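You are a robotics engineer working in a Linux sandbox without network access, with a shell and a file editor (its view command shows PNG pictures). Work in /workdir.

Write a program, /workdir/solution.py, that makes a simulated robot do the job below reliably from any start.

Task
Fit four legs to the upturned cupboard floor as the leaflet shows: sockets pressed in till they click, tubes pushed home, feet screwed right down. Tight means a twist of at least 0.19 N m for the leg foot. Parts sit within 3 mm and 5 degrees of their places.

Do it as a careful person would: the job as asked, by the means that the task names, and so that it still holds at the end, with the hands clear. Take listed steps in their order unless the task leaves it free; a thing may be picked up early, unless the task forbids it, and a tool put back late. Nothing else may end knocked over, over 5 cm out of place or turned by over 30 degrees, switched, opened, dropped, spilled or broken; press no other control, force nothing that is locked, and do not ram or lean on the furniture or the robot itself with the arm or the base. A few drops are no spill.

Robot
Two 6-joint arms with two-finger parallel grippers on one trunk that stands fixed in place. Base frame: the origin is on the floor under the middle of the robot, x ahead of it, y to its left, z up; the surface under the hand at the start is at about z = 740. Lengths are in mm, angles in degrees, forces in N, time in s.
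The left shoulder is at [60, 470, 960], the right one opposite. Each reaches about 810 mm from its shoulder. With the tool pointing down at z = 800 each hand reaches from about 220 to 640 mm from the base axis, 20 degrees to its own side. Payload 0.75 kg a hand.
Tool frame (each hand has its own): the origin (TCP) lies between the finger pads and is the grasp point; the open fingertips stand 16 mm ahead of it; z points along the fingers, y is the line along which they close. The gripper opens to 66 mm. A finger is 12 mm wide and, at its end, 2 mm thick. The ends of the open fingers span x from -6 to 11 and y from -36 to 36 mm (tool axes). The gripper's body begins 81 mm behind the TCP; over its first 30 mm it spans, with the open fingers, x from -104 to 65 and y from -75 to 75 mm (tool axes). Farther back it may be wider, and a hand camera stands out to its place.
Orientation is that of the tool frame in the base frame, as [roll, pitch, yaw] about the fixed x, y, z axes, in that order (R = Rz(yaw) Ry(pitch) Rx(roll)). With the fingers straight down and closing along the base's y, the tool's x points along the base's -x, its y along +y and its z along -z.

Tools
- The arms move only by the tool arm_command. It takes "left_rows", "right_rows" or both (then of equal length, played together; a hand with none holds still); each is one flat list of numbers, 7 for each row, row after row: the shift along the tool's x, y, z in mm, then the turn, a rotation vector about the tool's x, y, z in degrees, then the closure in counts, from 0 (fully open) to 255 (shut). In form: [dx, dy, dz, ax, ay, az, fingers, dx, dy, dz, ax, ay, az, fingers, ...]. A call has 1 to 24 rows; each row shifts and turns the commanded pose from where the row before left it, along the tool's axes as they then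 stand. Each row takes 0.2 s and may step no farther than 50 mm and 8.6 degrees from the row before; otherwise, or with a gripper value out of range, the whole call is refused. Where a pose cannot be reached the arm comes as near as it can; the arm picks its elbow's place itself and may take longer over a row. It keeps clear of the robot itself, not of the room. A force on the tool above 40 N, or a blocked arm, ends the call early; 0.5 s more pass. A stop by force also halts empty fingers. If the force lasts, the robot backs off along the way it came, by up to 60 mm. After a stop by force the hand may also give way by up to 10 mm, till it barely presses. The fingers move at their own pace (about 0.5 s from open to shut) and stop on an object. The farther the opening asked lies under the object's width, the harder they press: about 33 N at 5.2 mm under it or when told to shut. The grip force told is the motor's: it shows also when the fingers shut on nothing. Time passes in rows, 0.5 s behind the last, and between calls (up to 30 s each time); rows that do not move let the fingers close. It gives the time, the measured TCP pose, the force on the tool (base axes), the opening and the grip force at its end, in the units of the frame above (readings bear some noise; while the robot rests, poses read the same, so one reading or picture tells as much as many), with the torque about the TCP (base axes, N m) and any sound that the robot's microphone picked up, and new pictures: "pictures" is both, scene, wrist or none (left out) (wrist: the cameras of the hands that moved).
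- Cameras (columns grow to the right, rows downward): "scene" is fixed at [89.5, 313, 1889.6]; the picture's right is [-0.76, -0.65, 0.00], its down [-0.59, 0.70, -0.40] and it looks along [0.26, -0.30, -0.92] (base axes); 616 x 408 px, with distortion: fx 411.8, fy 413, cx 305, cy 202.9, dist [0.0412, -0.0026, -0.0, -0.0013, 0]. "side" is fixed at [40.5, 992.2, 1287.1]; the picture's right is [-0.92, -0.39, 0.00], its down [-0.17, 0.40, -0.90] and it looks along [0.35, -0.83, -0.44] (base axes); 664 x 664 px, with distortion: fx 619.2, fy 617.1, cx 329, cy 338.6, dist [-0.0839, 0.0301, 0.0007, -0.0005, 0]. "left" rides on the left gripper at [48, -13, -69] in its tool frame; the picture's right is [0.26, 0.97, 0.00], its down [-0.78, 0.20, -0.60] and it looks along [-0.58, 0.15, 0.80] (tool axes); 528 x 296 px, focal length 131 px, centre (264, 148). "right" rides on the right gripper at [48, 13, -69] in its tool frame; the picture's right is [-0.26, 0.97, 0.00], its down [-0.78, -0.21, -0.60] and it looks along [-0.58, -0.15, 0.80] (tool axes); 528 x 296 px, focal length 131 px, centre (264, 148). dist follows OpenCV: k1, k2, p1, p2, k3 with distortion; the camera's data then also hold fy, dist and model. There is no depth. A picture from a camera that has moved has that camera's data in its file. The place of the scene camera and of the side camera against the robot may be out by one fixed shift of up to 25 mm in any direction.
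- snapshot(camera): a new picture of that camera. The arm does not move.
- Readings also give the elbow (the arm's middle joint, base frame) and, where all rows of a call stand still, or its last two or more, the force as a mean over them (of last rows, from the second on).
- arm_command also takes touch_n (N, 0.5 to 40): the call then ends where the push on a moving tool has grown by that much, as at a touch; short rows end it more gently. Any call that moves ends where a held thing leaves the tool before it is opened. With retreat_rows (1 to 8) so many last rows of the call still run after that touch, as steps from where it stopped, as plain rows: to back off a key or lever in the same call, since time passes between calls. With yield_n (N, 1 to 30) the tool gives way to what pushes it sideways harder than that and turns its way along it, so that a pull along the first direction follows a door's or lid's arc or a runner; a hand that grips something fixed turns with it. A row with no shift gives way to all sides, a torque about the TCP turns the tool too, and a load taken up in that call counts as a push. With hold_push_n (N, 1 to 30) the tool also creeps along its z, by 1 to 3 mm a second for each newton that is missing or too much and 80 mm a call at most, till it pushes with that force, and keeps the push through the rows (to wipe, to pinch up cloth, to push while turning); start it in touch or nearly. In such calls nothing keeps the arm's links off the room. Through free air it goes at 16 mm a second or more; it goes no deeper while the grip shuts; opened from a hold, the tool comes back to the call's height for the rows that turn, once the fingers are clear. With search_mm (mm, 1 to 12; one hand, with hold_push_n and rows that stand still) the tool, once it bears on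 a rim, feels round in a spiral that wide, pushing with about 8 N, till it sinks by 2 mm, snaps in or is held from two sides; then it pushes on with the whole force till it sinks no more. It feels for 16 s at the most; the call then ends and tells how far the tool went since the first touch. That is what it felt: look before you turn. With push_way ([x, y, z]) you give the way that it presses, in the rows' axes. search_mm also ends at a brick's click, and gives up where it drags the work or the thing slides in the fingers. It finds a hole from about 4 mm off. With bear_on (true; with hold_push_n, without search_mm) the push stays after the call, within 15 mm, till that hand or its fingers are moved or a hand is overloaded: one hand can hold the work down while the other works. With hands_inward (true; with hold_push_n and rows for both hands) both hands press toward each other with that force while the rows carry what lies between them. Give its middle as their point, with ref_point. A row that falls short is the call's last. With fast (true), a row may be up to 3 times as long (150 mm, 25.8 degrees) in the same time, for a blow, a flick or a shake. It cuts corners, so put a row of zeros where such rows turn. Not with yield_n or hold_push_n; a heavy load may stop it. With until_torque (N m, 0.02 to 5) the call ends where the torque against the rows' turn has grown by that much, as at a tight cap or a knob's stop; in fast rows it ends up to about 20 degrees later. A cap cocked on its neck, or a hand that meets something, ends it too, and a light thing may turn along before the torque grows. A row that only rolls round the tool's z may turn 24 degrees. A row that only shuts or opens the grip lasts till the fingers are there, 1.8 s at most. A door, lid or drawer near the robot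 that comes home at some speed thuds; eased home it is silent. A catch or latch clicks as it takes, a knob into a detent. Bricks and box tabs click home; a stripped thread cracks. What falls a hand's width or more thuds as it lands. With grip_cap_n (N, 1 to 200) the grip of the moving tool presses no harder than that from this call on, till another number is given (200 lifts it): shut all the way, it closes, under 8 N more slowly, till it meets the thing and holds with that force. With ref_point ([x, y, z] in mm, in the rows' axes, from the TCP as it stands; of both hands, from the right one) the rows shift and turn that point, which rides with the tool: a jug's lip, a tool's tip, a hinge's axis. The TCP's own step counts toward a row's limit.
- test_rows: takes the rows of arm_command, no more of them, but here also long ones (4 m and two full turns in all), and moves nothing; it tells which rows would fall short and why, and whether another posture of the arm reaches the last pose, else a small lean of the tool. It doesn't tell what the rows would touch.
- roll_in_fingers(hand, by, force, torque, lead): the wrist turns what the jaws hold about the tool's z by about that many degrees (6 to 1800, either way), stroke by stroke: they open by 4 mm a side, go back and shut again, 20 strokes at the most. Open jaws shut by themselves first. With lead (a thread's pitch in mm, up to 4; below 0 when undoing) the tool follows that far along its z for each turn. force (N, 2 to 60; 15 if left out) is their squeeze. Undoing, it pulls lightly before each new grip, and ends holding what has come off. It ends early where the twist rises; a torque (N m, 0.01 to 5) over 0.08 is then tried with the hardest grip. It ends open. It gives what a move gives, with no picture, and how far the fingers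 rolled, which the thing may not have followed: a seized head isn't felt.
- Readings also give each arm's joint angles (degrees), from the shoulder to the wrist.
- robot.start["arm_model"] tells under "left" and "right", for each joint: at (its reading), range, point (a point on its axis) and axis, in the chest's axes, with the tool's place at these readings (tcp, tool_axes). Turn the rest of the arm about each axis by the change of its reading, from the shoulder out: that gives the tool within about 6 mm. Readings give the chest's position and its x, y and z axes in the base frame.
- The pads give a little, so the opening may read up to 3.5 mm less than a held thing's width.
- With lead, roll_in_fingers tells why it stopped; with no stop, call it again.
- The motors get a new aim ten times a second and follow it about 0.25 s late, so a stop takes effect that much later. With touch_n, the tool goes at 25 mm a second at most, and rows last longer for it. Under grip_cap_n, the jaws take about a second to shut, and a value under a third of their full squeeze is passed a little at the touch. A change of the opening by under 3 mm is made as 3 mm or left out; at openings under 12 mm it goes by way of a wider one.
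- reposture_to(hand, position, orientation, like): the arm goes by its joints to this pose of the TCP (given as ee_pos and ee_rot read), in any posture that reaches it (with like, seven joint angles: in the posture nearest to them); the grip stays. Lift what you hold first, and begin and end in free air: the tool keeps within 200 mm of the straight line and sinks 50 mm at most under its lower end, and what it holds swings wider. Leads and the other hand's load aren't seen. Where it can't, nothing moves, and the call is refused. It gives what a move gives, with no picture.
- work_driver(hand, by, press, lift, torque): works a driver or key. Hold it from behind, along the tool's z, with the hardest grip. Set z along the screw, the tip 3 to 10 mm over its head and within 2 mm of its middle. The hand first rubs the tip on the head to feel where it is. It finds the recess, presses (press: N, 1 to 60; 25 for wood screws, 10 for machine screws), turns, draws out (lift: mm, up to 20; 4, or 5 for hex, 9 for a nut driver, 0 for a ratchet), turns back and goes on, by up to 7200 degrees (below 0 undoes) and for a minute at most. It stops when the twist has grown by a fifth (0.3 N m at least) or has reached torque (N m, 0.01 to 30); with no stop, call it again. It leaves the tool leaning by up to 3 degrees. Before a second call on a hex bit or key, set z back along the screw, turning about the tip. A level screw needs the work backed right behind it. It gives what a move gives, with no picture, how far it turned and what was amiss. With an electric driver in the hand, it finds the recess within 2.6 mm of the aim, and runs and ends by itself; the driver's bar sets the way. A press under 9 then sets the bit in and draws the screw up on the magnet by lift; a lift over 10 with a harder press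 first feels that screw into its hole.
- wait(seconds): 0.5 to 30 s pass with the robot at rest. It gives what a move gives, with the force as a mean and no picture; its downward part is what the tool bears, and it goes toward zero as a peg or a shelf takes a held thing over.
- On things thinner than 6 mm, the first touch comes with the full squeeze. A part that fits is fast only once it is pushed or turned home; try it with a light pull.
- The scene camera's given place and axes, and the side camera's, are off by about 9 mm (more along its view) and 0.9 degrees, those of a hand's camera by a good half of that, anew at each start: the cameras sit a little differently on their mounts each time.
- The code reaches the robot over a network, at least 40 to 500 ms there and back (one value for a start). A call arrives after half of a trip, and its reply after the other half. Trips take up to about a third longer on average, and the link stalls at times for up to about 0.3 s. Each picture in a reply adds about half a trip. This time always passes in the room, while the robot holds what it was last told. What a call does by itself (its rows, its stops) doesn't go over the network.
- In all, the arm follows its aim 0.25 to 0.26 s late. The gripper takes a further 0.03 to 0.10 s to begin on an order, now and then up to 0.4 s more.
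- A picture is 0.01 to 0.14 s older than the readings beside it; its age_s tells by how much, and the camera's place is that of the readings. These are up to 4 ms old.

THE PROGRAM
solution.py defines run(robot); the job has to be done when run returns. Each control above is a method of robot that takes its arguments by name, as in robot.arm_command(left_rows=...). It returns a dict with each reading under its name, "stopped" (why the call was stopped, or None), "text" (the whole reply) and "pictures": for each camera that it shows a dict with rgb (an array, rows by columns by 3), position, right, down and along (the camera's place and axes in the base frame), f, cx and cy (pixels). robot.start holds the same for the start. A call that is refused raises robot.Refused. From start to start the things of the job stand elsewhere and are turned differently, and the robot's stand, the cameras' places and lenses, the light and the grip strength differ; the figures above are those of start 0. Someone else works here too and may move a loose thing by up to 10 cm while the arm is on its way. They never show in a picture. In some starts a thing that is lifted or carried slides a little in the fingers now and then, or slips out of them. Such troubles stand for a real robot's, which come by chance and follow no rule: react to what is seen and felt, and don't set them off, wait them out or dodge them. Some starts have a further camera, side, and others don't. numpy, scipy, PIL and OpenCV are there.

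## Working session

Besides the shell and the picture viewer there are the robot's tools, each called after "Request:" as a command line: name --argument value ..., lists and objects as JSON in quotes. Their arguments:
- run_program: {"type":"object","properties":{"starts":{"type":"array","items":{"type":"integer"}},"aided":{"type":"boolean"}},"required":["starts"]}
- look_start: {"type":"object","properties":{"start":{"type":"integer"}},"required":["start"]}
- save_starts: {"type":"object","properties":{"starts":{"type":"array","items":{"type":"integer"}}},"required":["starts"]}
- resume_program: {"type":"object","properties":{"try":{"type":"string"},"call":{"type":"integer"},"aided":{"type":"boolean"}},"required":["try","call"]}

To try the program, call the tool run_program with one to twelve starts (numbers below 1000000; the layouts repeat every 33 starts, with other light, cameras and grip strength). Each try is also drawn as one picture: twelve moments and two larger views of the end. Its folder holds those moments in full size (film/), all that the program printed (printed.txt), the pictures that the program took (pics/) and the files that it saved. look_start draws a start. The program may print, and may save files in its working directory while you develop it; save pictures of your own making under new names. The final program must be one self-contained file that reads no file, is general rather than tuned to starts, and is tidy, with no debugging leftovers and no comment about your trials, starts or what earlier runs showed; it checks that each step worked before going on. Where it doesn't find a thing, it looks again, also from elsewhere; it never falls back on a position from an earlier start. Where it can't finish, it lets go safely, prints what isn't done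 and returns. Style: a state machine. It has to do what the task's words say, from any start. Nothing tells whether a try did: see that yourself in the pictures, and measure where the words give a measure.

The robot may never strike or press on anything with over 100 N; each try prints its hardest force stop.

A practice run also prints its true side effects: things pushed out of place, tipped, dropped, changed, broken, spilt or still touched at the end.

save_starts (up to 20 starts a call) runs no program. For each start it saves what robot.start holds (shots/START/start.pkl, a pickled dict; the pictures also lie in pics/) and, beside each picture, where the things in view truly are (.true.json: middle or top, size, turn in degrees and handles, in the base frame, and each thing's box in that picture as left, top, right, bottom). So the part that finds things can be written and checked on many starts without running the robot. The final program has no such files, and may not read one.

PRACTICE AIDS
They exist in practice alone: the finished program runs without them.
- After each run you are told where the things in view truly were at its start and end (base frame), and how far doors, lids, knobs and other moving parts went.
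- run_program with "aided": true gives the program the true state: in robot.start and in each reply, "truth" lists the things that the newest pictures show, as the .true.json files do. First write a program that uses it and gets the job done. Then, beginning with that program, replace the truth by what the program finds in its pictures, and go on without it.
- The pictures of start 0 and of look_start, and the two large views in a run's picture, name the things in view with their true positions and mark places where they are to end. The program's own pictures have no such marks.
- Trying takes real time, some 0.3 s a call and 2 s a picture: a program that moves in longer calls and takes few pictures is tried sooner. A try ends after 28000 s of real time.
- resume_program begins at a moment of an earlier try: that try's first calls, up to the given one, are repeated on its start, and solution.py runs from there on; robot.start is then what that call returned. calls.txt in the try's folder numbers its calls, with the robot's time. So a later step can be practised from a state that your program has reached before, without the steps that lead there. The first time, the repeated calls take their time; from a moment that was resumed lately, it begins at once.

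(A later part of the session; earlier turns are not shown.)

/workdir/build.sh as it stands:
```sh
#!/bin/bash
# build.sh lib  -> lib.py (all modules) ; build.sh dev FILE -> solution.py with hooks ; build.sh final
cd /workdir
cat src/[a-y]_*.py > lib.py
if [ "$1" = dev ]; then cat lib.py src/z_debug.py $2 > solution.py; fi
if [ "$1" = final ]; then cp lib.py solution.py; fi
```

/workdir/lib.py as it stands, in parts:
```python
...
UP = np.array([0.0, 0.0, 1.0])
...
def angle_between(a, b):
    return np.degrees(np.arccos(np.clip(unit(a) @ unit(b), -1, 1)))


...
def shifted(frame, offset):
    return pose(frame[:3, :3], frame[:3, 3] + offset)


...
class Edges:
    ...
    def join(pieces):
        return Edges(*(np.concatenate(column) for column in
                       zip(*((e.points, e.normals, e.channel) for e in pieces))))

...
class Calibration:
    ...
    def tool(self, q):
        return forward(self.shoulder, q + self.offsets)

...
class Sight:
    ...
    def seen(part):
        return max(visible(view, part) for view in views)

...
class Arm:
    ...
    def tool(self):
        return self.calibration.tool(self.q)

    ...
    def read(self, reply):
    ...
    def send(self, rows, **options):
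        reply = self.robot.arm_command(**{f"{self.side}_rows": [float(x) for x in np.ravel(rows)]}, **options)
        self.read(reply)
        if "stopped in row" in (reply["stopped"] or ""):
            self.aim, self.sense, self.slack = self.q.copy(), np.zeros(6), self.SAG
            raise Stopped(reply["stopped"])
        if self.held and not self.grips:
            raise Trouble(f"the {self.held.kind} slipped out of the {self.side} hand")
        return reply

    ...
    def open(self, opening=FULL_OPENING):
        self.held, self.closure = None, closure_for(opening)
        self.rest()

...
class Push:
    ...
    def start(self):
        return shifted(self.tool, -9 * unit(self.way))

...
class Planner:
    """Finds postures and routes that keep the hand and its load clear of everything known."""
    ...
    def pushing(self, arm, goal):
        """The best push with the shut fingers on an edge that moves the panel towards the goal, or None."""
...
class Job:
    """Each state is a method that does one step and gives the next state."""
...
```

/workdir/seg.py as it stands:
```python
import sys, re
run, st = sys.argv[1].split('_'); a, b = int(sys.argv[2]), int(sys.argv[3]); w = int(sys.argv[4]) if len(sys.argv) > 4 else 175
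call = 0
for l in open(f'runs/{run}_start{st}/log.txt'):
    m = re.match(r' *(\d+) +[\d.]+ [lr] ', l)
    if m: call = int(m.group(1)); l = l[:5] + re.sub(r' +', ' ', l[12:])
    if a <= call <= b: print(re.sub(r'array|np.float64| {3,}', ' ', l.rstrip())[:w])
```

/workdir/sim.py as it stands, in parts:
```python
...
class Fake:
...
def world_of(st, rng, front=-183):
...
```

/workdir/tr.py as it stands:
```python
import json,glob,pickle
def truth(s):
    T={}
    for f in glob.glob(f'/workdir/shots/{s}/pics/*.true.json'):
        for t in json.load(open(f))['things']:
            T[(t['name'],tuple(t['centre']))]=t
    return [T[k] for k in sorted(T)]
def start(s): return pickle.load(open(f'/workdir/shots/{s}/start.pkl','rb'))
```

Request:
run_program --starts '[100,104,107,108,109,112,114,123,124,125,126,130]'

```text
start 100: the program ran to its end; ended at 2092 s after 1210 calls; force stops 9, the hardest at 45 N; side effects: none; picture: runs/048_start100/film.png
truly, at the start (base frame, mm): leg tube middle [283.0, -311.0, 800.0], turned 32.0 degrees; leg tube middle [425.0, -230.0, 800.0], turned -90.0 degrees; leg tube middle [534.0, -279.0, 800.0], turned -70.0 degrees; leg tube middle [721.0, -264.0, 800.0], turned 58.0 degrees; leg socket middle [337.0, 345.0, 763.0], turned -90.0 degrees; leg foot middle [353.0, 466.0, 760.0], turned 147.0 degrees; leg socket middle [425.0, 345.0, 763.0], turned -90.0 degrees; leg foot middle [446.0, 534.0, 760.0], turned -31.0 degrees; leg socket middle [513.0, 345.0, 763.0], turned -90.0 degrees; leg foot middle [640.0, -332.0, 760.0], turned 1.0 degrees; leg socket middle [716.0, 356.0, 760.0], turned -82.0 degrees; leg foot middle [415.0, -336.0, 760.0], turned 109.0 degrees; cupboard floor panel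 middle [460.0, 59.0, 758.0], turned -90.0 degrees; leaflet middle [750.0, 19.0, 873.0], turned -100.0 degrees
truly, at the end (base frame, mm): leg tube middle [388.0, -76.0, 823.0], turned 114.0 degrees; leg tube middle [557.0, -71.0, 823.0], turned 76.0 degrees; leg tube middle [549.0, 219.0, 823.0], turned -32.0 degrees; leg tube middle [379.0, 213.0, 823.0], turned 176.0 degrees; leg socket middle [558.0, -71.0, 765.0], turned 76.0 degrees; leg foot middle [379.0, 213.0, 878.0], turned -174.0 degrees; leg socket middle [549.0, 218.0, 765.0], turned 151.0 degrees; leg foot middle [549.0, 219.0, 878.0], turned -102.0 degrees; leg socket middle [379.0, 213.0, 765.0], turned -135.0 degrees; leg foot middle [388.0, -76.0, 878.0], turned 110.0 degrees; leg socket middle [388.0, -76.0, 765.0], turned -130.0 degrees; leg foot middle [557.0, -71.0, 878.0], turned -59.0 degrees

start 104: the program ran to its end; ended at 2990 s after 1480 calls; force stops 21, the hardest at 44 N; side effects: none; picture: runs/048_start104/film.png
truly, at the start (base frame, mm): leg tube middle [337.0, -255.0, 800.0], turned 101.0 degrees; leg tube middle [475.0, -230.0, 800.0], turned -90.0 degrees; leg tube middle [705.0, -318.0, 800.0], turned 33.0 degrees; leg tube middle [640.0, -303.0, 800.0], turned 10.0 degrees; leg socket middle [387.0, 345.0, 763.0], turned -90.0 degrees; leg foot middle [525.0, 518.0, 760.0], turned -54.0 degrees; leg socket middle [475.0, 345.0, 763.0], turned -90.0 degrees; leg foot middle [396.0, 450.0, 760.0], turned -14.0 degrees; leg socket middle [563.0, 345.0, 763.0], turned -90.0 degrees; leg foot middle [406.0, -387.0, 760.0], turned 60.0 degrees; leg socket middle [711.0, 384.0, 761.0], turned 73.0 degrees; leg foot middle [627.0, -386.0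, 760.0], turned 167.0 degrees; cupboard floor panel middle [510.0, 59.0, 758.0], turned -90.0 degrees
truly, at the end (base frame, mm): leg tube middle [413.0, -78.0, 823.0], turned 147.0 degrees; leg tube middle [583.0, -85.0, 823.0], turned 60.0 degrees; leg tube middle [424.0, 212.0, 823.0], turned 14.0 degrees; leg tube middle [594.0, 206.0, 823.0], turned -162.0 degrees; leg socket middle [584.0, -84.0, 765.0], turned 177.0 degrees; leg foot middle [424.0, 212.0, 878.0], turned -163.0 degrees; leg socket middle [595.0, 206.0, 765.0], turned 145.0 degrees; leg foot middle [594.0, 206.0, 878.0], turned 70.0 degrees; leg socket middle [425.0, 212.0, 765.0], turned -128.0 degrees; leg foot middle [413.0, -78.0, 878.0], turned 148.0 degrees; leg socket middle [414.0, -78.0, 765.0], turned 50.0 degrees; leg foot middle [583.0, -85.0, 878.0], turned -13.0 degrees
Not sure: the foot of leg 1 may not be tight

start 107: the program ran to its end; ended at 2197 s after 1271 calls; force stops 8, the hardest at 43 N; side effects: none; picture: runs/048_start107/film.png
truly, at the start (base frame, mm): leg tube middle [287.0, -193.0, 800.0], turned 151.0 degrees; leg tube middle [348.0, -277.0, 800.0], turned 66.0 degrees; leg tube middle [520.0, -389.0, 800.0], turned -134.0 degrees; leg tube middle [627.0, -430.0, 800.0], turned 98.0 degrees; leg socket middle [329.0, 294.0, 761.0], turned 34.0 degrees; leg foot middle [344.0, 412.0, 760.0], turned -101.0 degrees; leg socket middle [425.0, 245.0, 763.0], turned -90.0 degrees; leg foot middle [636.0, 139.0, 760.0], turned -94.0 degrees; leg socket middle [513.0, 245.0, 763.0], turned -90.0 degrees; leg foot middle [361.0, -439.0, 760.0], turned 89.0 degrees; leg socket middle [722.0, 293.0, 760.0], turned -113.0 degrees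; leg foot middle [693.0, -320.0, 760.0], turned 101.0 degrees; cupboard floor panel middle [460.0, -41.0, 758.0], turned -90.0 degrees
truly, at the end (base frame, mm): leg tube middle [370.0, 118.0, 823.0], turned -158.0 degrees; leg tube middle [370.0, -172.0, 823.0], turned 124.0 degrees; leg tube middle [540.0, -172.0, 823.0], turned 32.0 degrees; leg tube middle [540.0, 118.0, 823.0], turned 104.0 degrees; leg socket middle [370.0, -172.0, 765.0], turned -176.0 degrees; leg foot middle [370.0, 118.0, 878.0], turned -97.0 degrees; leg socket middle [370.0, 118.0, 765.0], turned -121.0 degrees; leg foot middle [540.0, 118.0, 878.0], turned -103.0 degrees; leg socket middle [540.0, 118.0, 765.0], turned 165.0 degrees; leg foot middle [370.0, -172.0, 878.0], turned -172.0 degrees; leg socket middle [540.0, -172.0, 765.0], turned -68.0 degrees; leg foot middle [540.0, -172.0, 878.0], turned -40.0 degrees

start 108: the program ran to its end; ended at 2082 s after 1214 calls; force stops 8, the hardest at 43 N; side effects: none; picture: runs/048_start108/film.png
truly, at the start (base frame, mm): leg tube middle [343.0, -243.0, 800.0], turned 2.0 degrees; leg tube middle [475.0, -280.0, 800.0], turned -90.0 degrees; leg tube middle [574.0, -326.0, 800.0], turned 120.0 degrees; leg tube middle [758.0, -352.0, 800.0], turned 82.0 degrees; leg socket middle [388.0, 356.0, 760.0], turned -126.0 degrees; leg foot middle [391.0, 468.0, 760.0], turned -100.0 degrees; leg socket middle [511.0, 345.0, 761.0], turned -99.0 degrees; leg foot middle [549.0, 479.0, 760.0], turned 153.0 degrees; leg socket middle [607.0, 349.0, 760.0], turned 132.0 degrees; leg foot middle [398.0, -454.0, 760.0], turned 80.0 degrees; leg socket middle [721.0, 309.0, 760.0], turned 45.0 degrees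; leg foot middle [618.0, -427.0, 760.0], turned 31.0 degrees; cupboard floor panel middle [510.0, 9.0, 758.0], turned -90.0 degrees; touch-up paint tin middle [475.0, 990.0, 770.0], turned -90.0 degrees; lamp box middle [585.0, 990.0, 770.0], turned -87.0 degrees
truly, at the end (base frame, mm): leg tube middle [418.0, -119.0, 823.0], turned 66.0 degrees; leg tube middle [588.0, -124.0, 823.0], turned 62.0 degrees; leg tube middle [425.0, 170.0, 823.0], turned 155.0 degrees; leg tube middle [595.0, 166.0, 823.0], turned 62.0 degrees; leg socket middle [425.0, 170.0, 765.0], turned -160.0 degrees; leg foot middle [425.0, 170.0, 878.0], turned -113.0 degrees; leg socket middle [419.0, -120.0, 765.0], turned 49.0 degrees; leg foot middle [595.0, 166.0, 878.0], turned 76.0 degrees; leg socket middle [595.0, 166.0, 765.0], turned 57.0 degrees; leg foot middle [418.0, -119.0, 878.0], turned -160.0 degrees; leg socket middle [589.0, -124.0, 765.0], turned 91.0 degrees; leg foot middle [588.0, -124.0, 878.0], turned -131.0 degrees

start 109: the program ran to its end; ended at 2340 s after 1293 calls; force stops 8, the hardest at 43 N; side effects: none; picture: runs/048_start109/film.png
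truly, at the start (base frame, mm): leg tube middle [290.0, -133.0, 800.0], turned 47.0 degrees; leg tube middle [365.0, -84.0, 800.0], turned -98.0 degrees; leg tube middle [472.0, -84.0, 800.0], turned 74.0 degrees; leg tube middle [646.0, -122.0, 800.0], turned 38.0 degrees; leg socket middle [337.0, 445.0, 763.0], turned -90.0 degrees; leg foot middle [551.0, 610.0, 760.0], turned -123.0 degrees; leg socket middle [425.0, 445.0, 763.0], turned -90.0 degrees; leg foot middle [365.0, 592.0, 760.0], turned -124.0 degrees; leg socket middle [513.0, 445.0, 763.0], turned -90.0 degrees; leg foot middle [319.0, -278.0, 760.0], turned -172.0 degrees; leg socket middle [704.0, 451.0, 760.0], turned 77.0 degrees; leg foot middle [541.0, -275.0, 760.0], turned 46.0 degrees; cupboard floor panel middle [460.0, 159.0, 758.0], turned -90.0 degrees
truly, at the end (base frame, mm): leg tube middle [547.0, 45.0, 823.0], turned -112.0 degrees; leg tube middle [377.0, 42.0, 823.0], turned -29.0 degrees; leg tube middle [372.0, 332.0, 823.0], turned 166.0 degrees; leg tube middle [542.0, 335.0, 823.0], turned 52.0 degrees; leg socket middle [378.0, 42.0, 765.0], turned -97.0 degrees; leg foot middle [542.0, 335.0, 878.0], turned 145.0 degrees; leg socket middle [373.0, 332.0, 765.0], turned -136.0 degrees; leg foot middle [372.0, 332.0, 878.0], turned -113.0 degrees; leg socket middle [543.0, 335.0, 765.0], turned 135.0 degrees; leg foot middle [547.0, 45.0, 878.0], turned 124.0 degrees; leg socket middle [548.0, 45.0, 765.0], turned -180.0 degrees; leg foot middle [377.0, 42.0, 878.0], turned -179.0 degrees

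start 112: the program ran to its end; ended at 2411 s after 1173 calls; force stops 8, the hardest at 45 N; side effects: none; picture: runs/048_start112/film.png
truly, at the start (base frame, mm): leg tube middle [283.0, -228.0, 800.0], turned 2.0 degrees; leg tube middle [425.0, -230.0, 800.0], turned -90.0 degrees; leg tube middle [513.0, -230.0, 800.0], turned -90.0 degrees; leg tube middle [638.0, -108.0, 800.0], turned -168.0 degrees; leg socket middle [317.0, 458.0, 760.0], turned 92.0 degrees; leg foot middle [455.0, 571.0, 760.0], turned 130.0 degrees; leg socket middle [425.0, 345.0, 763.0], turned -90.0 degrees; leg foot middle [765.0, 308.0, 760.0], turned 155.0 degrees; leg socket middle [513.0, 345.0, 763.0], turned -90.0 degrees; leg foot middle [443.0, -405.0, 760.0], turned 106.0 degrees; leg socket middle [540.0, 467.0, 760.0], turned -135.0 degrees; leg foot middle [553.0, -317.0, 760.0], turned 66.0 degrees; cupboard floor panel middle [460.0, 59.0, 758.0], turned -90.0 degrees
truly, at the end (base frame, mm): leg tube middle [368.0, -75.0, 823.0], turned 97.0 degrees; leg tube middle [538.0, -75.0, 823.0], turned 73.0 degrees; leg tube middle [537.0, 216.0, 823.0], turned -111.0 degrees; leg tube middle [367.0, 215.0, 823.0], turned -100.0 degrees; leg socket middle [538.0, -75.0, 765.0], turned 2.0 degrees; leg foot middle [537.0, 216.0, 878.0], turned 19.0 degrees; leg socket middle [538.0, 215.0, 765.0], turned 164.0 degrees; leg foot middle [367.0, 215.0, 878.0], turned 70.0 degrees; leg socket middle [368.0, 215.0, 765.0], turned -135.0 degrees; leg foot middle [368.0, -75.0, 878.0], turned -119.0 degrees; leg socket middle [368.0, -75.0, 765.0], turned 166.0 degrees; leg foot middle [538.0, -75.0, 878.0], turned -108.0 degrees

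start 114: the program ran to its end; ended at 2393 s after 1406 calls; force stops 8, the hardest at 44 N; side effects: none; picture: runs/048_start114/film.png
truly, at the start (base frame, mm): leg tube middle [287.0, -130.0, 800.0], turned -90.0 degrees; leg tube middle [375.0, -130.0, 800.0], turned -90.0 degrees; leg tube middle [463.0, -130.0, 800.0], turned -90.0 degrees; leg tube middle [557.0, -84.0, 800.0], turned -11.0 degrees; leg socket middle [327.0, 556.0, 760.0], turned -114.0 degrees; leg foot middle [337.0, 673.0, 760.0], turned -113.0 degrees; leg socket middle [375.0, 445.0, 763.0], turned -90.0 degrees; leg foot middle [429.0, 574.0, 760.0], turned -12.0 degrees; leg socket middle [506.0, 495.0, 761.0], turned -27.0 degrees; leg foot middle [647.0, -145.0, 760.0], turned 173.0 degrees; leg socket middle [598.0, 365.0, 760.0], turned 174.0 degrees; leg foot middle [541.0, -320.0, 760.0], turned -51.0 degrees; cupboard floor panel middle [410.0, 159.0, 758.0], turned -90.0 degrees
truly, at the end (base frame, mm): leg tube middle [322.0, 22.0, 823.0], turned -42.0 degrees; leg tube middle [492.0, 22.0, 823.0], turned 17.0 degrees; leg tube middle [322.0, 312.0, 823.0], turned 47.0 degrees; leg tube middle [492.0, 312.0, 823.0], turned 22.0 degrees; leg socket middle [323.0, 312.0, 765.0], turned -133.0 degrees; leg foot middle [322.0, 312.0, 878.0], turned -46.0 degrees; leg socket middle [493.0, 312.0, 765.0], turned 135.0 degrees; leg foot middle [492.0, 312.0, 878.0], turned -75.0 degrees; leg socket middle [322.0, 22.0, 765.0], turned -110.0 degrees; leg foot middle [492.0, 22.0, 878.0], turned 128.0 degrees; leg socket middle [492.0, 22.0, 765.0], turned -37.0 degrees; leg foot middle [322.0, 22.0, 878.0], turned 49.0 degrees

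start 123: the program ran to its end; ended at 2343 s after 1266 calls; force stops 11, the hardest at 42 N; side effects: none; picture: runs/048_start123/film.png
truly, at the start (base frame, mm): leg tube middle [288.0, -255.0, 800.0], turned -4.0 degrees; leg tube middle [449.0, -285.0, 800.0], turned 168.0 degrees; leg tube middle [513.0, -330.0, 800.0], turned -90.0 degrees; leg tube middle [625.0, -454.0, 800.0], turned 175.0 degrees; leg socket middle [337.0, 245.0, 763.0], turned -90.0 degrees; leg foot middle [453.0, 384.0, 760.0], turned 162.0 degrees; leg socket middle [425.0, 245.0, 763.0], turned -90.0 degrees; leg foot middle [547.0, 356.0, 760.0], turned -168.0 degrees; leg socket middle [513.0, 245.0, 763.0], turned -90.0 degrees; leg foot middle [388.0, -525.0, 760.0], turned -14.0 degrees; leg socket middle [739.0, 209.0, 760.0], turned -56.0 degrees; leg foot middle [496.0, -462.0, 760.0], turned -31.0 degrees; cupboard floor panel middle [460.0, -41.0, 758.0], turned -90.0 degrees
truly, at the end (base frame, mm): leg tube middle [367.0, 120.0, 823.0], turned 77.0 degrees; leg tube middle [530.0, -174.0, 823.0], turned -44.0 degrees; leg tube middle [360.0, -170.0, 823.0], turned -26.0 degrees; leg tube middle [537.0, 116.0, 823.0], turned 80.0 degrees; leg socket middle [368.0, 120.0, 765.0], turned -108.0 degrees; leg foot middle [367.0, 120.0, 878.0], turned -159.0 degrees; leg socket middle [361.0, -170.0, 765.0], turned -88.0 degrees; leg foot middle [537.0, 116.0, 878.0], turned 18.0 degrees; leg socket middle [538.0, 116.0, 765.0], turned 162.0 degrees; leg foot middle [360.0, -170.0, 878.0], turned 91.0 degrees; leg socket middle [531.0, -174.0, 765.0], turned -11.0 degrees; leg foot middle [530.0, -174.0, 878.0], turned 157.0 degrees

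start 124: the program ran to its end; ended at 1910 s after 1133 calls; force stops 8, the hardest at 43 N; side effects: none; picture: runs/048_start124/film.png
truly, at the start (base frame, mm): leg tube middle [287.0, -280.0, 800.0], turned -90.0 degrees; leg tube middle [375.0, -280.0, 800.0], turned -90.0 degrees; leg tube middle [463.0, -280.0, 800.0], turned -90.0 degrees; leg tube middle [591.0, -104.0, 800.0], turned 64.0 degrees; leg socket middle [287.0, 295.0, 763.0], turned -90.0 degrees; leg foot middle [429.0, 484.0, 760.0], turned -8.0 degrees; leg socket middle [375.0, 295.0, 763.0], turned -90.0 degrees; leg foot middle [318.0, 417.0, 760.0], turned 131.0 degrees; leg socket middle [464.0, 395.0, 760.0], turned 151.0 degrees; leg foot middle [538.0, -385.0, 760.0], turned 2.0 degrees; leg socket middle [641.0, 333.0, 760.0], turned 6.0 degrees; leg foot middle [376.0, -407.0, 760.0], turned -132.0 degrees; cupboard floor panel middle [410.0, 9.0, 758.0], turned -90.0 degrees; leaflet middle [770.0, -44.0, 873.0], turned -83.0 degrees
truly, at the end (base frame, mm): leg tube middle [298.0, 167.0, 823.0], turned -34.0 degrees; leg tube middle [301.0, -123.0, 823.0], turned -36.0 degrees; leg tube middle [471.0, -121.0, 823.0], turned 63.0 degrees; leg tube middle [467.0, 169.0, 823.0], turned 22.0 degrees; leg socket middle [301.0, -123.0, 765.0], turned -129.0 degrees; leg foot middle [467.0, 169.0, 878.0], turned -114.0 degrees; leg socket middle [298.0, 167.0, 765.0], turned -106.0 degrees; leg foot middle [298.0, 167.0, 878.0], turned 137.0 degrees; leg socket middle [468.0, 169.0, 765.0], turned 22.0 degrees; leg foot middle [471.0, -121.0, 878.0], turned -178.0 degrees; leg socket middle [471.0, -121.0, 765.0], turned 42.0 degrees; leg foot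 middle [301.0, -123.0, 878.0], turned -40.0 degrees

start 125: the program ran to its end; ended at 1240 s after 773 calls; force stops 0; side effects: none; picture: runs/048_start125/film.png
truly, at the start (base frame, mm): leg tube middle [346.0, -27.0, 800.0], turned -168.0 degrees; leg tube middle [475.0, -130.0, 800.0], turned -90.0 degrees; leg tube middle [518.0, -179.0, 800.0], turned 172.0 degrees; leg tube middle [659.0, -283.0, 800.0], turned -52.0 degrees; leg socket middle [359.0, 489.0, 761.0], turned 49.0 degrees; leg foot middle [634.0, 545.0, 760.0], turned 170.0 degrees; leg socket middle [471.0, 492.0, 761.0], turned -66.0 degrees; leg foot middle [445.0, 610.0, 760.0], turned 169.0 degrees; leg socket middle [563.0, 445.0, 763.0], turned -90.0 degrees; leg foot middle [408.0, -215.0, 760.0], turned -167.0 degrees; leg socket middle [721.0, 438.0, 760.0], turned 129.0 degrees; leg foot middle [497.0, -312.0, 760.0], turned -44.0 degrees; cupboard floor panel middle [510.0, 159.0, 758.0], turned -90.0 degrees
truly, at the end (base frame, mm): leg tube middle [419.0, 35.0, 824.0], turned -154.0 degrees; leg tube middle [475.0, -130.0, 800.0], turned -90.0 degrees; leg tube middle [518.0, -179.0, 800.0], turned 172.0 degrees; leg tube middle [659.0, -283.0, 800.0], turned -52.0 degrees; leg socket middle [248.0, 37.0, 766.0], turned 20.0 degrees; leg foot middle [634.0, 545.0, 760.0], turned 170.0 degrees; leg socket middle [250.0, 327.0, 766.0], turned -124.0 degrees; leg foot middle [445.0, 610.0, 760.0], turned 169.0 degrees; leg socket middle [420.0, 326.0, 766.0], turned 136.0 degrees; leg foot middle [408.0, -215.0, 760.0], turned -167.0 degrees; leg socket middle [418.0, 36.0, 766.0], turned -24.0 degrees; leg foot middle [497.0, -312.0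, 760.0], turned -44.0 degrees; cupboard floor panel middle [334.0, 170.0, 758.0], turned -90.0 degrees
Not done: tube of leg 1, tube of leg 2, tube of leg 3, foot of leg 1, foot of leg 2, foot of leg 3, foot of leg 4
Last trouble: no posture for sliding the panel

start 126: the program ran to its end; ended at 2161 s after 1230 calls; force stops 8, the hardest at 42 N; side effects: none; picture: runs/048_start126/film.png
truly, at the start (base frame, mm): leg tube middle [294.0, -164.0, 800.0], turned -104.0 degrees; leg tube middle [469.0, -390.0, 800.0], turned 174.0 degrees; leg tube middle [555.0, -328.0, 800.0], turned 38.0 degrees; leg tube middle [674.0, -302.0, 800.0], turned 51.0 degrees; leg socket middle [337.0, 345.0, 763.0], turned -90.0 degrees; leg foot middle [657.0, 477.0, 760.0], turned -78.0 degrees; leg socket middle [425.0, 345.0, 763.0], turned -90.0 degrees; leg foot middle [529.0, 508.0, 760.0], turned 11.0 degrees; leg socket middle [513.0, 345.0, 763.0], turned -90.0 degrees; leg foot middle [649.0, -115.0, 760.0], turned 112.0 degrees; leg socket middle [752.0, 314.0, 760.0], turned -151.0 degrees; leg foot middle [421.0, -316.0, 760.0], turned -30.0 degrees; cupboard floor panel middle [460.0, 59.0, 758.0], turned -90.0 degrees
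truly, at the end (base frame, mm): leg tube middle [538.0, 217.0, 823.0], turned 15.0 degrees; leg tube middle [373.0, -76.0, 823.0], turned -92.0 degrees; leg tube middle [543.0, -74.0, 823.0], turned -145.0 degrees; leg tube middle [369.0, 214.0, 823.0], turned 103.0 degrees; leg socket middle [369.0, 214.0, 765.0], turned -122.0 degrees; leg foot middle [369.0, 214.0, 878.0], turned -116.0 degrees; leg socket middle [543.0, -73.0, 765.0], turned -57.0 degrees; leg foot middle [538.0, 217.0, 878.0], turned -67.0 degrees; leg socket middle [539.0, 217.0, 765.0], turned 150.0 degrees; leg foot middle [373.0, -76.0, 878.0], turned 158.0 degrees; leg socket middle [373.0, -76.0, 765.0], turned 90.0 degrees; leg foot middle [543.0, -74.0, 878.0], turned 154.0 degrees

start 130: the program ran to its end; ended at 2165 s after 1228 calls; force stops 8, the hardest at 43 N; side effects: none; picture: runs/048_start130/film.png
truly, at the start (base frame, mm): leg tube middle [294.0, -177.0, 800.0], turned -13.0 degrees; leg tube middle [425.0, -280.0, 800.0], turned -90.0 degrees; leg tube middle [513.0, -280.0, 800.0], turned -90.0 degrees; leg tube middle [560.0, -366.0, 800.0], turned 69.0 degrees; leg socket middle [337.0, 295.0, 763.0], turned -90.0 degrees; leg foot middle [417.0, 437.0, 760.0], turned 129.0 degrees; leg socket middle [425.0, 295.0, 763.0], turned -90.0 degrees; leg foot middle [524.0, 466.0, 760.0], turned -5.0 degrees; leg socket middle [513.0, 295.0, 763.0], turned -90.0 degrees; leg foot middle [325.0, -385.0, 760.0], turned 100.0 degrees; leg socket middle [722.0, 324.0, 760.0], turned 41.0 degrees; leg foot middle [470.0, -374.0, 760.0], turned -90.0 degrees; cupboard floor panel middle [460.0, 9.0, 758.0], turned -90.0 degrees
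truly, at the end (base frame, mm): leg tube middle [379.0, 170.0, 823.0], turned 17.0 degrees; leg tube middle [540.0, -125.0, 823.0], turned 71.0 degrees; leg tube middle [371.0, -120.0, 823.0], turned -8.0 degrees; leg tube middle [549.0, 166.0, 823.0], turned 93.0 degrees; leg socket middle [379.0, 170.0, 765.0], turned -121.0 degrees; leg foot middle [379.0, 170.0, 878.0], turned 90.0 degrees; leg socket middle [549.0, 165.0, 765.0], turned 165.0 degrees; leg foot middle [549.0, 166.0, 878.0], turned -70.0 degrees; leg socket middle [371.0, -120.0, 765.0], turned -137.0 degrees; leg foot middle [371.0, -120.0, 878.0], turned -133.0 degrees; leg socket middle [541.0, -124.0, 765.0], turned 88.0 degrees; leg foot middle [540.0, -125.0, 878.0], turned 98.0 degrees
```

View /workdir/runs/048_start125/film.png

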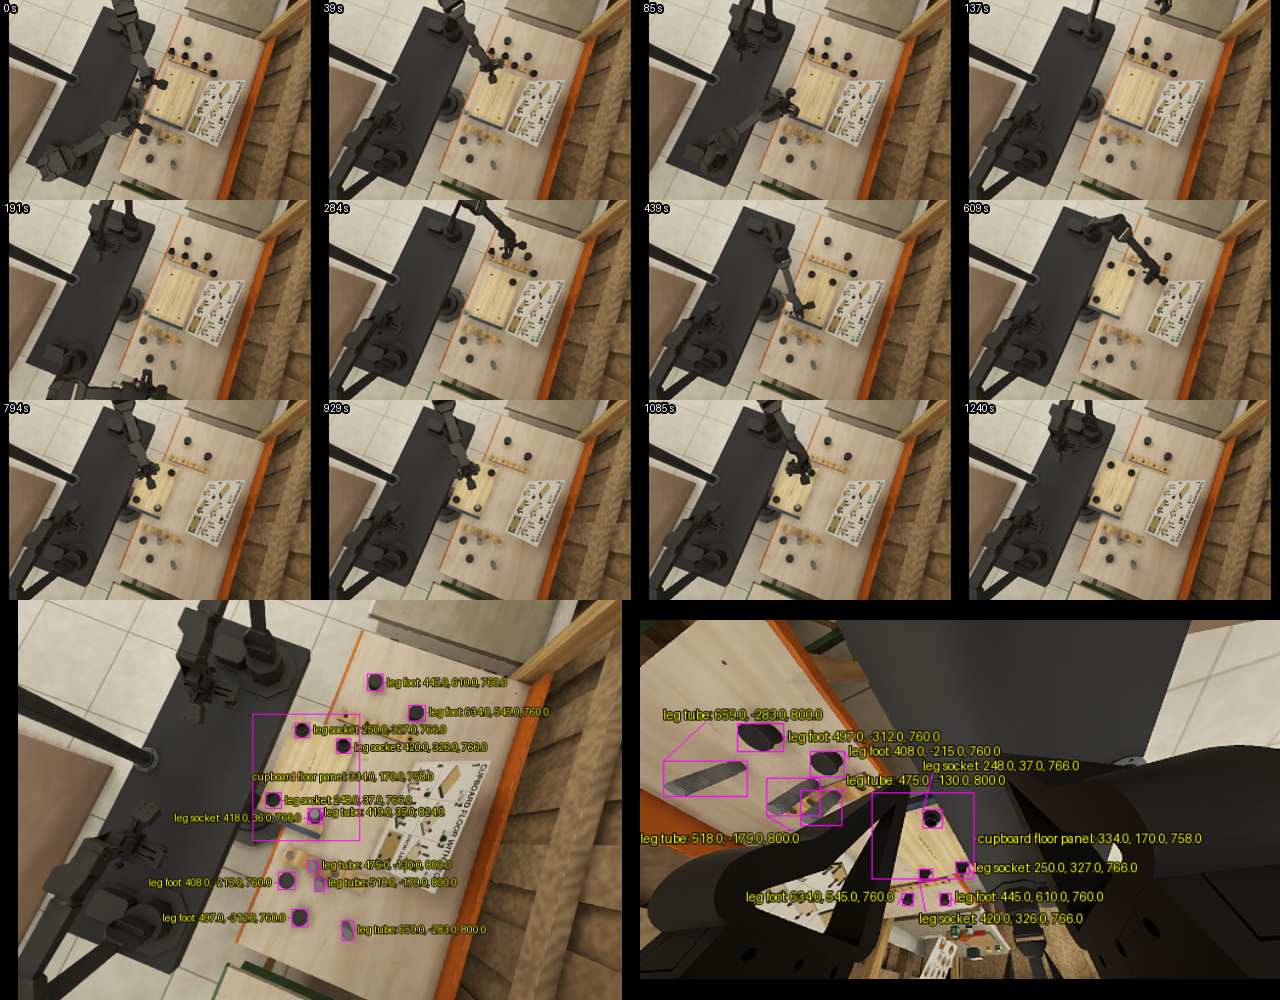

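```bash
cd /workdir; grep "^26" sim.out; cat d1.py; cat sim.py; ./build.sh dev d1.py
```

```text
26 [510 170] n12 33s Ls2 Ls0 Ls(-30)> Ls1!45 Rt> slideL[-165, 25](l36 s52 y-35 r0) Ls(30)> Ls3 Rt(-45)> Lt3 slideL[-110, 12](l30 s46 y15 r0) Rt1 Rt(15)> Lt0 Rt(30)> Lt2 Lf2 Lf0 Rf> Lf(30)> Lf1 slideL[-165, 25](l18 s33 y-53 r0) Rf(38)> Lf(38)> Lf3 slideL[1, 0](l30 s46 y12 r-1) OK
DEV.most = 6
"""Planner dry run: the skills teleport things, but plan all routes and postures."""
from tr import *
from t1 import *
import lib, sys, multiprocessing as mp
class Fake:
    class Refused(Exception): pass
    def __init__(s, st): s.start = start(st)
def travel(self, route): self.q = np.array(route[-1]); self.aim = self.q.copy()
Arm.travel = travel; Arm.anchor = lambda s: None
def _open(s, o=66.): s.held = None; s.opening = o; s.closure = 0
Arm.open = _open
def put(arm, tool): arm.q = arm.calibration.joints(tool)
class Dry(Skills):
    log = []
    def pick(s, g):
        a = g.arm; a.open(g.opening); s.go(a, backed_off(g.tool, 55))
        part = min(s.world.loose, key=lambda p: np.linalg.norm(p.centre - g.part.centre)); s.world.loose.remove(part)
        a.held = g.held; a.opening = g.width; a.closure = 255; put(a, shifted(g.tool, UP * 30)); s.log.append('%s%s%s' % (a.side[0].upper(), part.kind[0], '(%d)' % g.pitch if g.pitch else '')); return True
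    def set_down(s, a, target, opening):
        s.go(a, shifted(s.planner.placing(a, a.held, target, a.opening + 10), UP * 28)); put(a, backed_off(shifted(a.tool, -UP * 28), 45)); s.world.loose.append(target); a.open(opening); s.log[-1] += '>' + ('t' if target.tilt > 1 else '')
    def fit(s, a, hole):
        k = a.held.kind; s.carry_to_seat(a, hole); put(a, shifted(a.tool_for(standing(k, *s.world.hole(hole, FITTED_Z[k] + ENTRY[k]))), UP * 24))
        ang = angle_between(a.tool[:3, :2] @ a.calibration.given_mount[:2, 3], s.world.corner_way(hole))
        put(a, shifted(a.tool, UP * (45 - 24 - ENTRY[k] + (4 if k == 'foot' else 0)))); a.open(); s.world.legs[hole].append(k); s.log[-1] += '%d' % hole + ('!%d' % ang if ang > 35 else '')
    def feel_height(s, a): pass
    def screw(s, a, hole):
        grip = s.world.hole(hole, FITTED_Z['foot'] + 12 + 15.5); tool = pose(tool_down(bearing(a, grip)) @ rot_z(-STROKE / 2), grip)
        if reach(a, backed_off(tool, 36)) is None: s.log[-1] += 'NOREACH'
        s.go(a, backed_off(tool, 36)); put(a, backed_off(tool, 24)); s.world.tight.add(hole)
    def locate_panel(s, a): s.look_at(a, s.world.panel[:3, 3], 230.)
    def slide_panel(s, p):
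        a = p.arm; a.open(PUSH_OPENING); s.go(a, shifted(p.start, UP * 35)); put(a, shifted(p.end, UP * 35))
        c = transform(s.world.panel, CENTRE_OF_WEIGHT); tip = transform(p.tool, UP * 15); s.world.panel = about(c, rot_z(np.degrees(np.cross(tip - c, p.way)[2] / TURNING_AREA)), p.way) @ s.world.panel; s.log.append('slide%s%s(l%d s%d y%d r%d)' % (a.side[0].upper(), (s.world.panel - s.home)[:2, 3].round().astype(int).tolist(), angle_between(p.tool[:3, 2], -UP), p.slope, (p.end - s.world.panel)[1, 3], yaw_of(s.world.panel)))
    def look_at(s, arm, point, distance=200., aside=0.):
        arm.look = lambda: None; return super().look_at(arm, point, distance, aside)
def world_of(st, rng, front=-183):
    T = truth(st); c = [t for t in T if 'panel' in t['name']][0]['centre']; P = flat_pose(c[0], c[1] + 11, 758, 0)
    W = World(P, transform(P, [(front, -654, -18), (500, -654, -18), (500, 638, -18), (front, 638, -18)]))
    W.racks = [Box(shifted(P, (9, y, -2)), (*-RACK_HALF, -16), (*RACK_HALF, 0)) for y in (270, -295)]
    W.leaflets = pickle.load(open('maps.pkl', 'rb'))[st].leaflets
    for t in T:
        k = t['name'].split()[-1]
        if k in KINDS and all(np.hypot(*(p.centre - t['centre'])[:2]) > 10 for p in W.loose):
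            W.loose.append(resting(k, 30, rng.uniform(0, 360), np.array([*t['centre'][:2], 740.])) if t['tilt'] > 10 else standing(k, *t['centre'][:2], np.mean(t['foot_top_z'])))
    return W
def one(st, change=None):
    rng = np.random.default_rng(st); job = Job(Fake(st)); W = job.world = world_of(st, rng); job.home = W.panel; job.skills = Dry(W); job.skills.log = []; job.skills.home = W.panel; job.planner = job.skills.planner
    if change: change(W, rng)
    for a in job.arms: park(a)
    state = State.CHOOSE; t0 = time.time(); n = len(W.loose)
    while state not in (State.DONE, State.RECOVER) and job.steps < 110: state = job.step(state)
    return '%2d %s n%d %.0fs %s %s' % (st, job.home[:2, 3].astype(int), n, time.time() - t0, ' '.join(job.skills.log), 'OK' if len(W.tight) == 4 and state is State.DONE else 'FAIL %s' % job.troubles)
if __name__ == '__main__':
    with mp.Pool(2) as p:
        for r in p.imap(one, [int(a) for a in sys.argv[1:]] or range(33)): print(r, flush=True)
```

```bash
cd /workdir; cat > t55.py <<'EOF'
import glob, re, numpy as np
rows = []
for f in sorted(glob.glob('runs/04[0-7]_start*/log.txt')):
    L = open(f).read().split('\n')
    for i, l in enumerate(L):
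        if l.startswith('=== SLIDE'):
            v = [float(x) for x in re.findall(r'-?\d+\.\d', l)][:4]; goal = np.array(v[:2]); seen = []; dr = []
            for k in L[i+1:]:
                if k.startswith('==='): break
                if 'see_panel' in k and 'None' not in k: seen.append([float(x) for x in re.findall(r'-?\d+\.\d', k)][1:3])
                if '<drag' in k: dr.append(k)
            if dr and len(seen) >= 2:
                a, b = np.array(seen[0]), np.array(seen[-1]); w = goal - a
                lean = np.hypot(*[float(x) for x in re.search(r' z +(\S+) +(\S+)', dr[0]).groups()])
                rows.append((np.sign(w[0]), lean, abs(w[0]), (b - goal)[0] * np.sign(w[0]), f[5:16]))
for s in (-1, 1):
    print('dir', s, ' '.join('%.0f/%.0f:%+.0f' % r[1:4] for r in sorted(rows) if r[0] == s))
EOF
python3 t55.py
cat > t56.py <<'EOF'
from sim import *
rng = np.random.default_rng(0); job = Job(Fake(26)); W = job.world = world_of(26, rng); home = W.panel; pl = Planner(W)
W.loose = [p for p in W.loose if p.kind != 'socket']
for l in W.legs: l.append('socket')
W.legs[3].append('tube')
for x in (350, 345, 340, 335, 330, 325):
    W.panel = shifted(home, (x - 510, 12, 0))
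    ps = [pl.pushing(a, shifted(home, (-110, 12, 0))) for a in job.arms]
    print(x, [p and (p.start[:3,3].round(), round(angle_between(p.tool[:3,2], -UP)), round(p.slope), round(p.cost, 1)) for p in ps])
EOF
python3 t56.py; grep -rn "174\|862" t4*.py t3*.py e*.py | head -5 | cut -c1-200
```

```text
dir -1 0/14:+4 12/47:-1 23/110:+0 23/70:-14 28/95:+1 28/60:+2 28/84:+1 28/95:+2 28/49:+4 28/70:+2 28/99:+3 28/100:+2 28/90:-2 28/70:+2 29/85:+1 29/100:+2 29/85:-1 29/88:+5 29/89:+6 29/84:+0 33/61:+1 33/56:-10 33/61:+4 33/20:+1 33/86:-57 33/96:-1 33/50:+2 33/45:-0 34/103:-1 34/54:-0 34/165:-7 34/44:+4 34/99:+3 34/50:+3 34/102:-4 34/52:-5 34/90:+0 34/45:+4 34/85:-2 34/90:-1 34/95:-1 38/91:-60
dir 1 0/54:-6 0/18:-3 0/53:-4 0/75:-4 1/45:+0 1/51:+1 1/97:-3 6/93:+1 6/89:+5 12/103:+3 12/63:-4 12/63:-8 13/55:-5 18/103:+3 23/88:-2 24/73:-9 24/110:+6 24/89:+4 24/102:-4 24/91:+5 24/85:+0 24/93:-11 24/48:-8 24/92:-1 24/85:-2 24/91:+3 24/85:+0 24/90:+2 24/104:+6 24/97:+3 29/169:+3 29/64:-8
350 [(array([203., 155., 764.]), 30, 47, np.float64(7.8)), (array([203.,  56., 765.]), 24, 41, np.float64(20.9))]
345 [(array([198., 155., 764.]), 30, 47, np.float64(7.8)), None]
340 [(array([193., 155., 764.]), 30, 47, np.float64(8.8)), None]
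335 [None, None]
330 [None, None]
325 [None, None]
e12.py:2:sub('d_parts.py','ROBOT_DECK = Box(pose(), (-250, -650, 700), (174, 650, 835))','# The robot\'s own deck, with the room above it that its arms will not enter.\nROBOT_DECK = Box(pose(), (-250,
```

Request:
run_program --starts '[104]' --aided true

```text
start 104: the program ran to its end; ended at 3180 s after 1574 calls; force stops 28, the hardest at 45 N; side effects: none; picture: runs/049_start104/film.png
truly, at the start (base frame, mm): leg tube middle [337.0, -255.0, 800.0], turned 101.0 degrees; leg tube middle [475.0, -230.0, 800.0], turned -90.0 degrees; leg tube middle [705.0, -318.0, 800.0], turned 33.0 degrees; leg tube middle [640.0, -303.0, 800.0], turned 10.0 degrees; leg socket middle [387.0, 345.0, 763.0], turned -90.0 degrees; leg foot middle [525.0, 518.0, 760.0], turned -54.0 degrees; leg socket middle [475.0, 345.0, 763.0], turned -90.0 degrees; leg foot middle [396.0, 450.0, 760.0], turned -14.0 degrees; leg socket middle [563.0, 345.0, 763.0], turned -90.0 degrees; leg foot middle [406.0, -387.0, 760.0], turned 60.0 degrees; leg socket middle [711.0, 384.0, 761.0], turned 73.0 degrees; leg foot middle [627.0, -386.0, 760.0], turned 167.0 degrees; cupboard floor panel middle [510.0, 59.0, 758.0], turned -90.0 degrees
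truly, at the end (base frame, mm): leg tube middle [411.0, -82.0, 823.0], turned 166.0 degrees; leg tube middle [581.0, -87.0, 823.0], turned 51.0 degrees; leg tube middle [420.0, 208.0, 823.0], turned 39.0 degrees; leg tube middle [590.0, 203.0, 823.0], turned -72.0 degrees; leg socket middle [582.0, -87.0, 765.0], turned 170.0 degrees; leg foot middle [590.0, 203.0, 878.0], turned 102.0 degrees; leg socket middle [591.0, 203.0, 765.0], turned 143.0 degrees; leg foot middle [420.0, 208.0, 878.0], turned -83.0 degrees; leg socket middle [421.0, 208.0, 765.0], turned -128.0 degrees; leg foot middle [411.0, -82.0, 878.0], turned 167.0 degrees; leg socket middle [412.0, -81.0, 765.0], turned 68.0 degrees; leg foot middle [581.0, -87.0, 878.0], turned -25.0 degrees
t1002 #483 CHOOSE: no loose tube is in sight
Not sure: the foot of leg 1 may not be tight
Not sure: the foot of leg 3 may not be tight
end t3179 calls 1574 legs [3, 3, 3, 3]
```

```bash
cd /workdir; grep -n "=== TIGHTEN\|twist 0\|=== SCREW" runs/049_start104/log.txt | sed 's/^[0-9]*://; s/ *twist 0.0s//; s/=== //; s/ call//; s/ t [0-9]*//' | tr '\n' ' ' | cut -c1-1500; echo; C=$(grep "=== TIGHTEN" runs/049_start104/log.txt | sed -n 2p | awk '{print $4}'); python3 seg.py 049_104 $((C+5)) $((C+32)) 230 | sed 's/; the commanded.*//; s/stopped in row/row/'
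```

```text
SCREW 635  SCREW 653  SCREW 673  SCREW 692  TIGHTEN 714   False  False  True SCREW 778  SCREW 799  SCREW 818  SCREW 839  TIGHTEN 860   False  False  False SCREW 892  TIGHTEN 911   False  False  False SCREW 944  TIGHTEN 965   False  False  False SCREW 1002  TIGHTEN 1022   False  False  False SCREW 1106  SCREW 1128  SCREW 1147  SCREW 1167  TIGHTEN 1188   False  False  False SCREW 1222  TIGHTEN 1243   False  False  False SCREW 1280  TIGHTEN 1302   False  False  False SCREW 1334  TIGHTEN 1355   False  False  False SCREW 1431  SCREW 1449  SCREW 1472  SCREW 1492  TIGHTEN 1514   False  False  True 

 865 l roll<over_foot P 332.7 202.0 932.3 z 0.4 -0.0 q6 -156 F -0.1 0.1 1.4 M -0.04 e [ 0.2 -0.5 -0.1 -0.1 -0.1 -0.4] g 65.9
 866 l rest<open P 332.7 202.2 932.1 z 0.4 -0.1 q6 -156 F -0.5 0.3 1.9 M -0.09 e [ 0.1 -0.5 -0.2 -0.1 -0.1 -0.2] g 41.0
 867 l hook<settle P 332.0 203.7 926.2 z 0.2 -0.1 q6 -157 F -0.4 0.2 2.1 M 0.02 e [ 0.1 -0.4 -0.1 -0.1 -0.0 0.2] g 41.0
 868 l advance<advance_to P 332.3 203.5 924.0 z 0.2 -0.2 q6 -157 F 0.6 -0.6 2.9 M -0.01 e [ 0.1 -0.3 -0.0 -0.1 -0.1 0.2] g 41.0
 869 l trim<advance_to P 331.0 204.8 923.7 z -0.1 0.2 q6 -157 F -0.9 0.3 2.0 M 0.05 e [ 0.2 -0.3 -0.1 -0.2 -0.1 0.2] g 41.0
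 870 l advance<advance_to P 331.7 203.8 921.3 z 0.2 -0.3 q6 -157 F 0.6 -2.1 3.0 M 0.07 e [ 0.1 -0.1 -0.1 -0.1 -0.1 0.0] g 41.0
 871 l advance<advance_to P 332.0 203.4 920.1 z 0.4 -0.4 q6 -157 F 0.4 -0.1 4.1 M 0.02 e [ 0.1 -0.0 -0.1 -0.1 -0.0 0.1] g 41.0
 872 l trim<advance_to P 330.8 205.0 918.2 z -0.2 0.1 q6 -157 F -0.2 -0.7 2.4 M 0.06 e [ 0.1 -0.3 -0.1 0.0 -0.1 -0.0] g 41.0
 873 l advance<advance_to P 331.8 204.1 915.3 z 0.0 -0.0 q6 -157 F -0.3 -1.5 3.1 M 0.09 e [ 0.1 -0.3 0.1 -0.1 -0.5 0.1] g 41.0
 874 l advance<advance_to P 332.9 202.2 914.5 z 0.5 -0.6 q6 -157 F 3.1 -3.8 10.5 M -0.02 e [ 0.2 0.1 0.4 0.1 -0.4 0.1] g 41.2
 875 l press<tighten P 332.6 202.5 914.3 z 0.5 -0.6 q6 -157 F -1.5 0.9 18.7 M -0.05 e [0.1 1.1 0.7 0.1 0.1 0.3] g 41.2
 876 l press<tighten P 332.6 203.1 914.0 z 0.5 -0.5 q6 -157 F -2.0 2.0 26.8 M -0.19 e [ 0.1 2.0 1.4 0.2 -0.0 0.1] g 41.2
 877 l press<tighten P 332.7 202.9 913.9 z 0.5 -0.6 q6 -157 F -2.2 1.6 31.3 M -0.09 e [0.1 2.2 1.5 0.2 0.1 0.1] g 41.2
 878 l roll<tighten P 332.3 202.9 913.9 z 0.4 -0.6 q6 -137 F -2.5 0.9 31.1 M 0.00 e [0.1 2.3 1.5 0.3 0.0 0.1] g 41.2
 879 l twist<tighten P 331.9 203.8 914.7 z 0.2 -0.5 q6 -112 F 0.0 0.0 3.0 M -0.21 e [ 0.0 5.1 3.5 0.7 -0.3 59.2] g 41.2 row 6 (left hand): the force on the tool passed its limit at 40 N (the readings are from after the 
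 twist 0.0s False
 880 l press<tighten P 332.1 204.1 914.3 z 0.3 -0.4 q6 -112 F 2.6 -3.3 15.6 M -0.13 e [0.0 1.3 1.1 0.2 0.2 0.2] g 41.2
 881 l press<tighten P 331.8 204.0 914.3 z 0.4 -0.3 q6 -112 F 0.9 -1.4 19.0 M -0.18 e [0.1 1.6 1.4 0.1 0.1 0.3] g 41.2
 882 l press<tighten P 331.8 204.0 914.0 z 0.5 -0.3 q6 -112 F 1.5 -1.4 28.4 M -0.23 e [0.2 2.5 2.0 0.1 0.2 0.3] g 41.2
 883 l roll<tighten P 331.8 204.2 914.0 z 0.5 -0.2 q6 -93 F -0.1 -0.6 28.1 M 0.03 e [ 0.2 2.5 2.0 -0.0 0.1 1.3] g 41.2
 884 l twist<tighten P 331.3 204.0 914.7 z 0.5 -0.4 q6 -57 F 1.0 0.3 3.7 M -0.10 e [ 0.2 5.4 3.9 0.6 0.2 49.2] g 41.2 row 7 (left hand): the force on the tool passed its limit at 40 N (the readings are from after the st
 twist 0.0s False
 885 l press<tighten P 331.8 204.2 914.4 z 0.7 -0.4 q6 -57 F 2.2 -2.5 13.0 M -0.06 e [0.0 0.8 0.8 0.0 0.2 0.3] g 41.2
 886 l press<tighten P 331.5 204.7 914.6 z 0.6 -0.3 q6 -58 F -2.0 1.2 10.1 M -0.08 e [0.0 1.0 0.9 0.0 0.1 0.3] g 41.3
 887 l press<tighten P 331.4 205.1 914.4 z 0.7 -0.3 q6 -57 F -0.4 0.8 15.1 M -0.14 e [ 0.0 1.5 1.0 -0.0 0.2 0.3] g 41.3
 888 l twist<tighten P 329.8 205.5 914.7 z 0.3 -0.2 q6 15 F 0.3 0.2 3.1 M -0.14 e [ 0.0 4.3 2.9 0.6 -0.1 11.9] g 41.2 row 11 (left hand): the force on the tool passed its limit at 40 N (the readings are from after the s
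 twist 0.0s False
 889 l relax<let_go P 329.8 205.3 916.8 z 0.4 -0.5 q6 14 F 3.7 -3.1 -2.6 M 0.02 e [-0.0 -0.6 -0.3 0.1 -0.1 0.5] g 41.0
 890 l rest<open P 329.8 205.2 917.0 z 0.4 -0.5 q6 14 F 3.3 -3.3 -2.1 M 0.05 e [-0.0 -0.6 -0.2 0.1 -0.1 0.5] g 41.0
 891 l advance<let_go P 330.8 205.5 939.5 z 1.1 -0.8 q6 14 F 0.4 -0.9 -4.3 M -0.05 e [-0.1 -0.7 -0.8 -0.1 0.4 0.6] g 41.0
=== CHOOSE call 891 t 1804
 892 l anchor<take_over P 329.8 205.9 940.3 z 0.7 -0.7 q6 15 F -2.2 1.7 -1.3 M 0.05 e [-0.1 -0.7 -0.7 0.0 -0.1 0.3] g 41.0
=== SCREW call 892 t 1806
```

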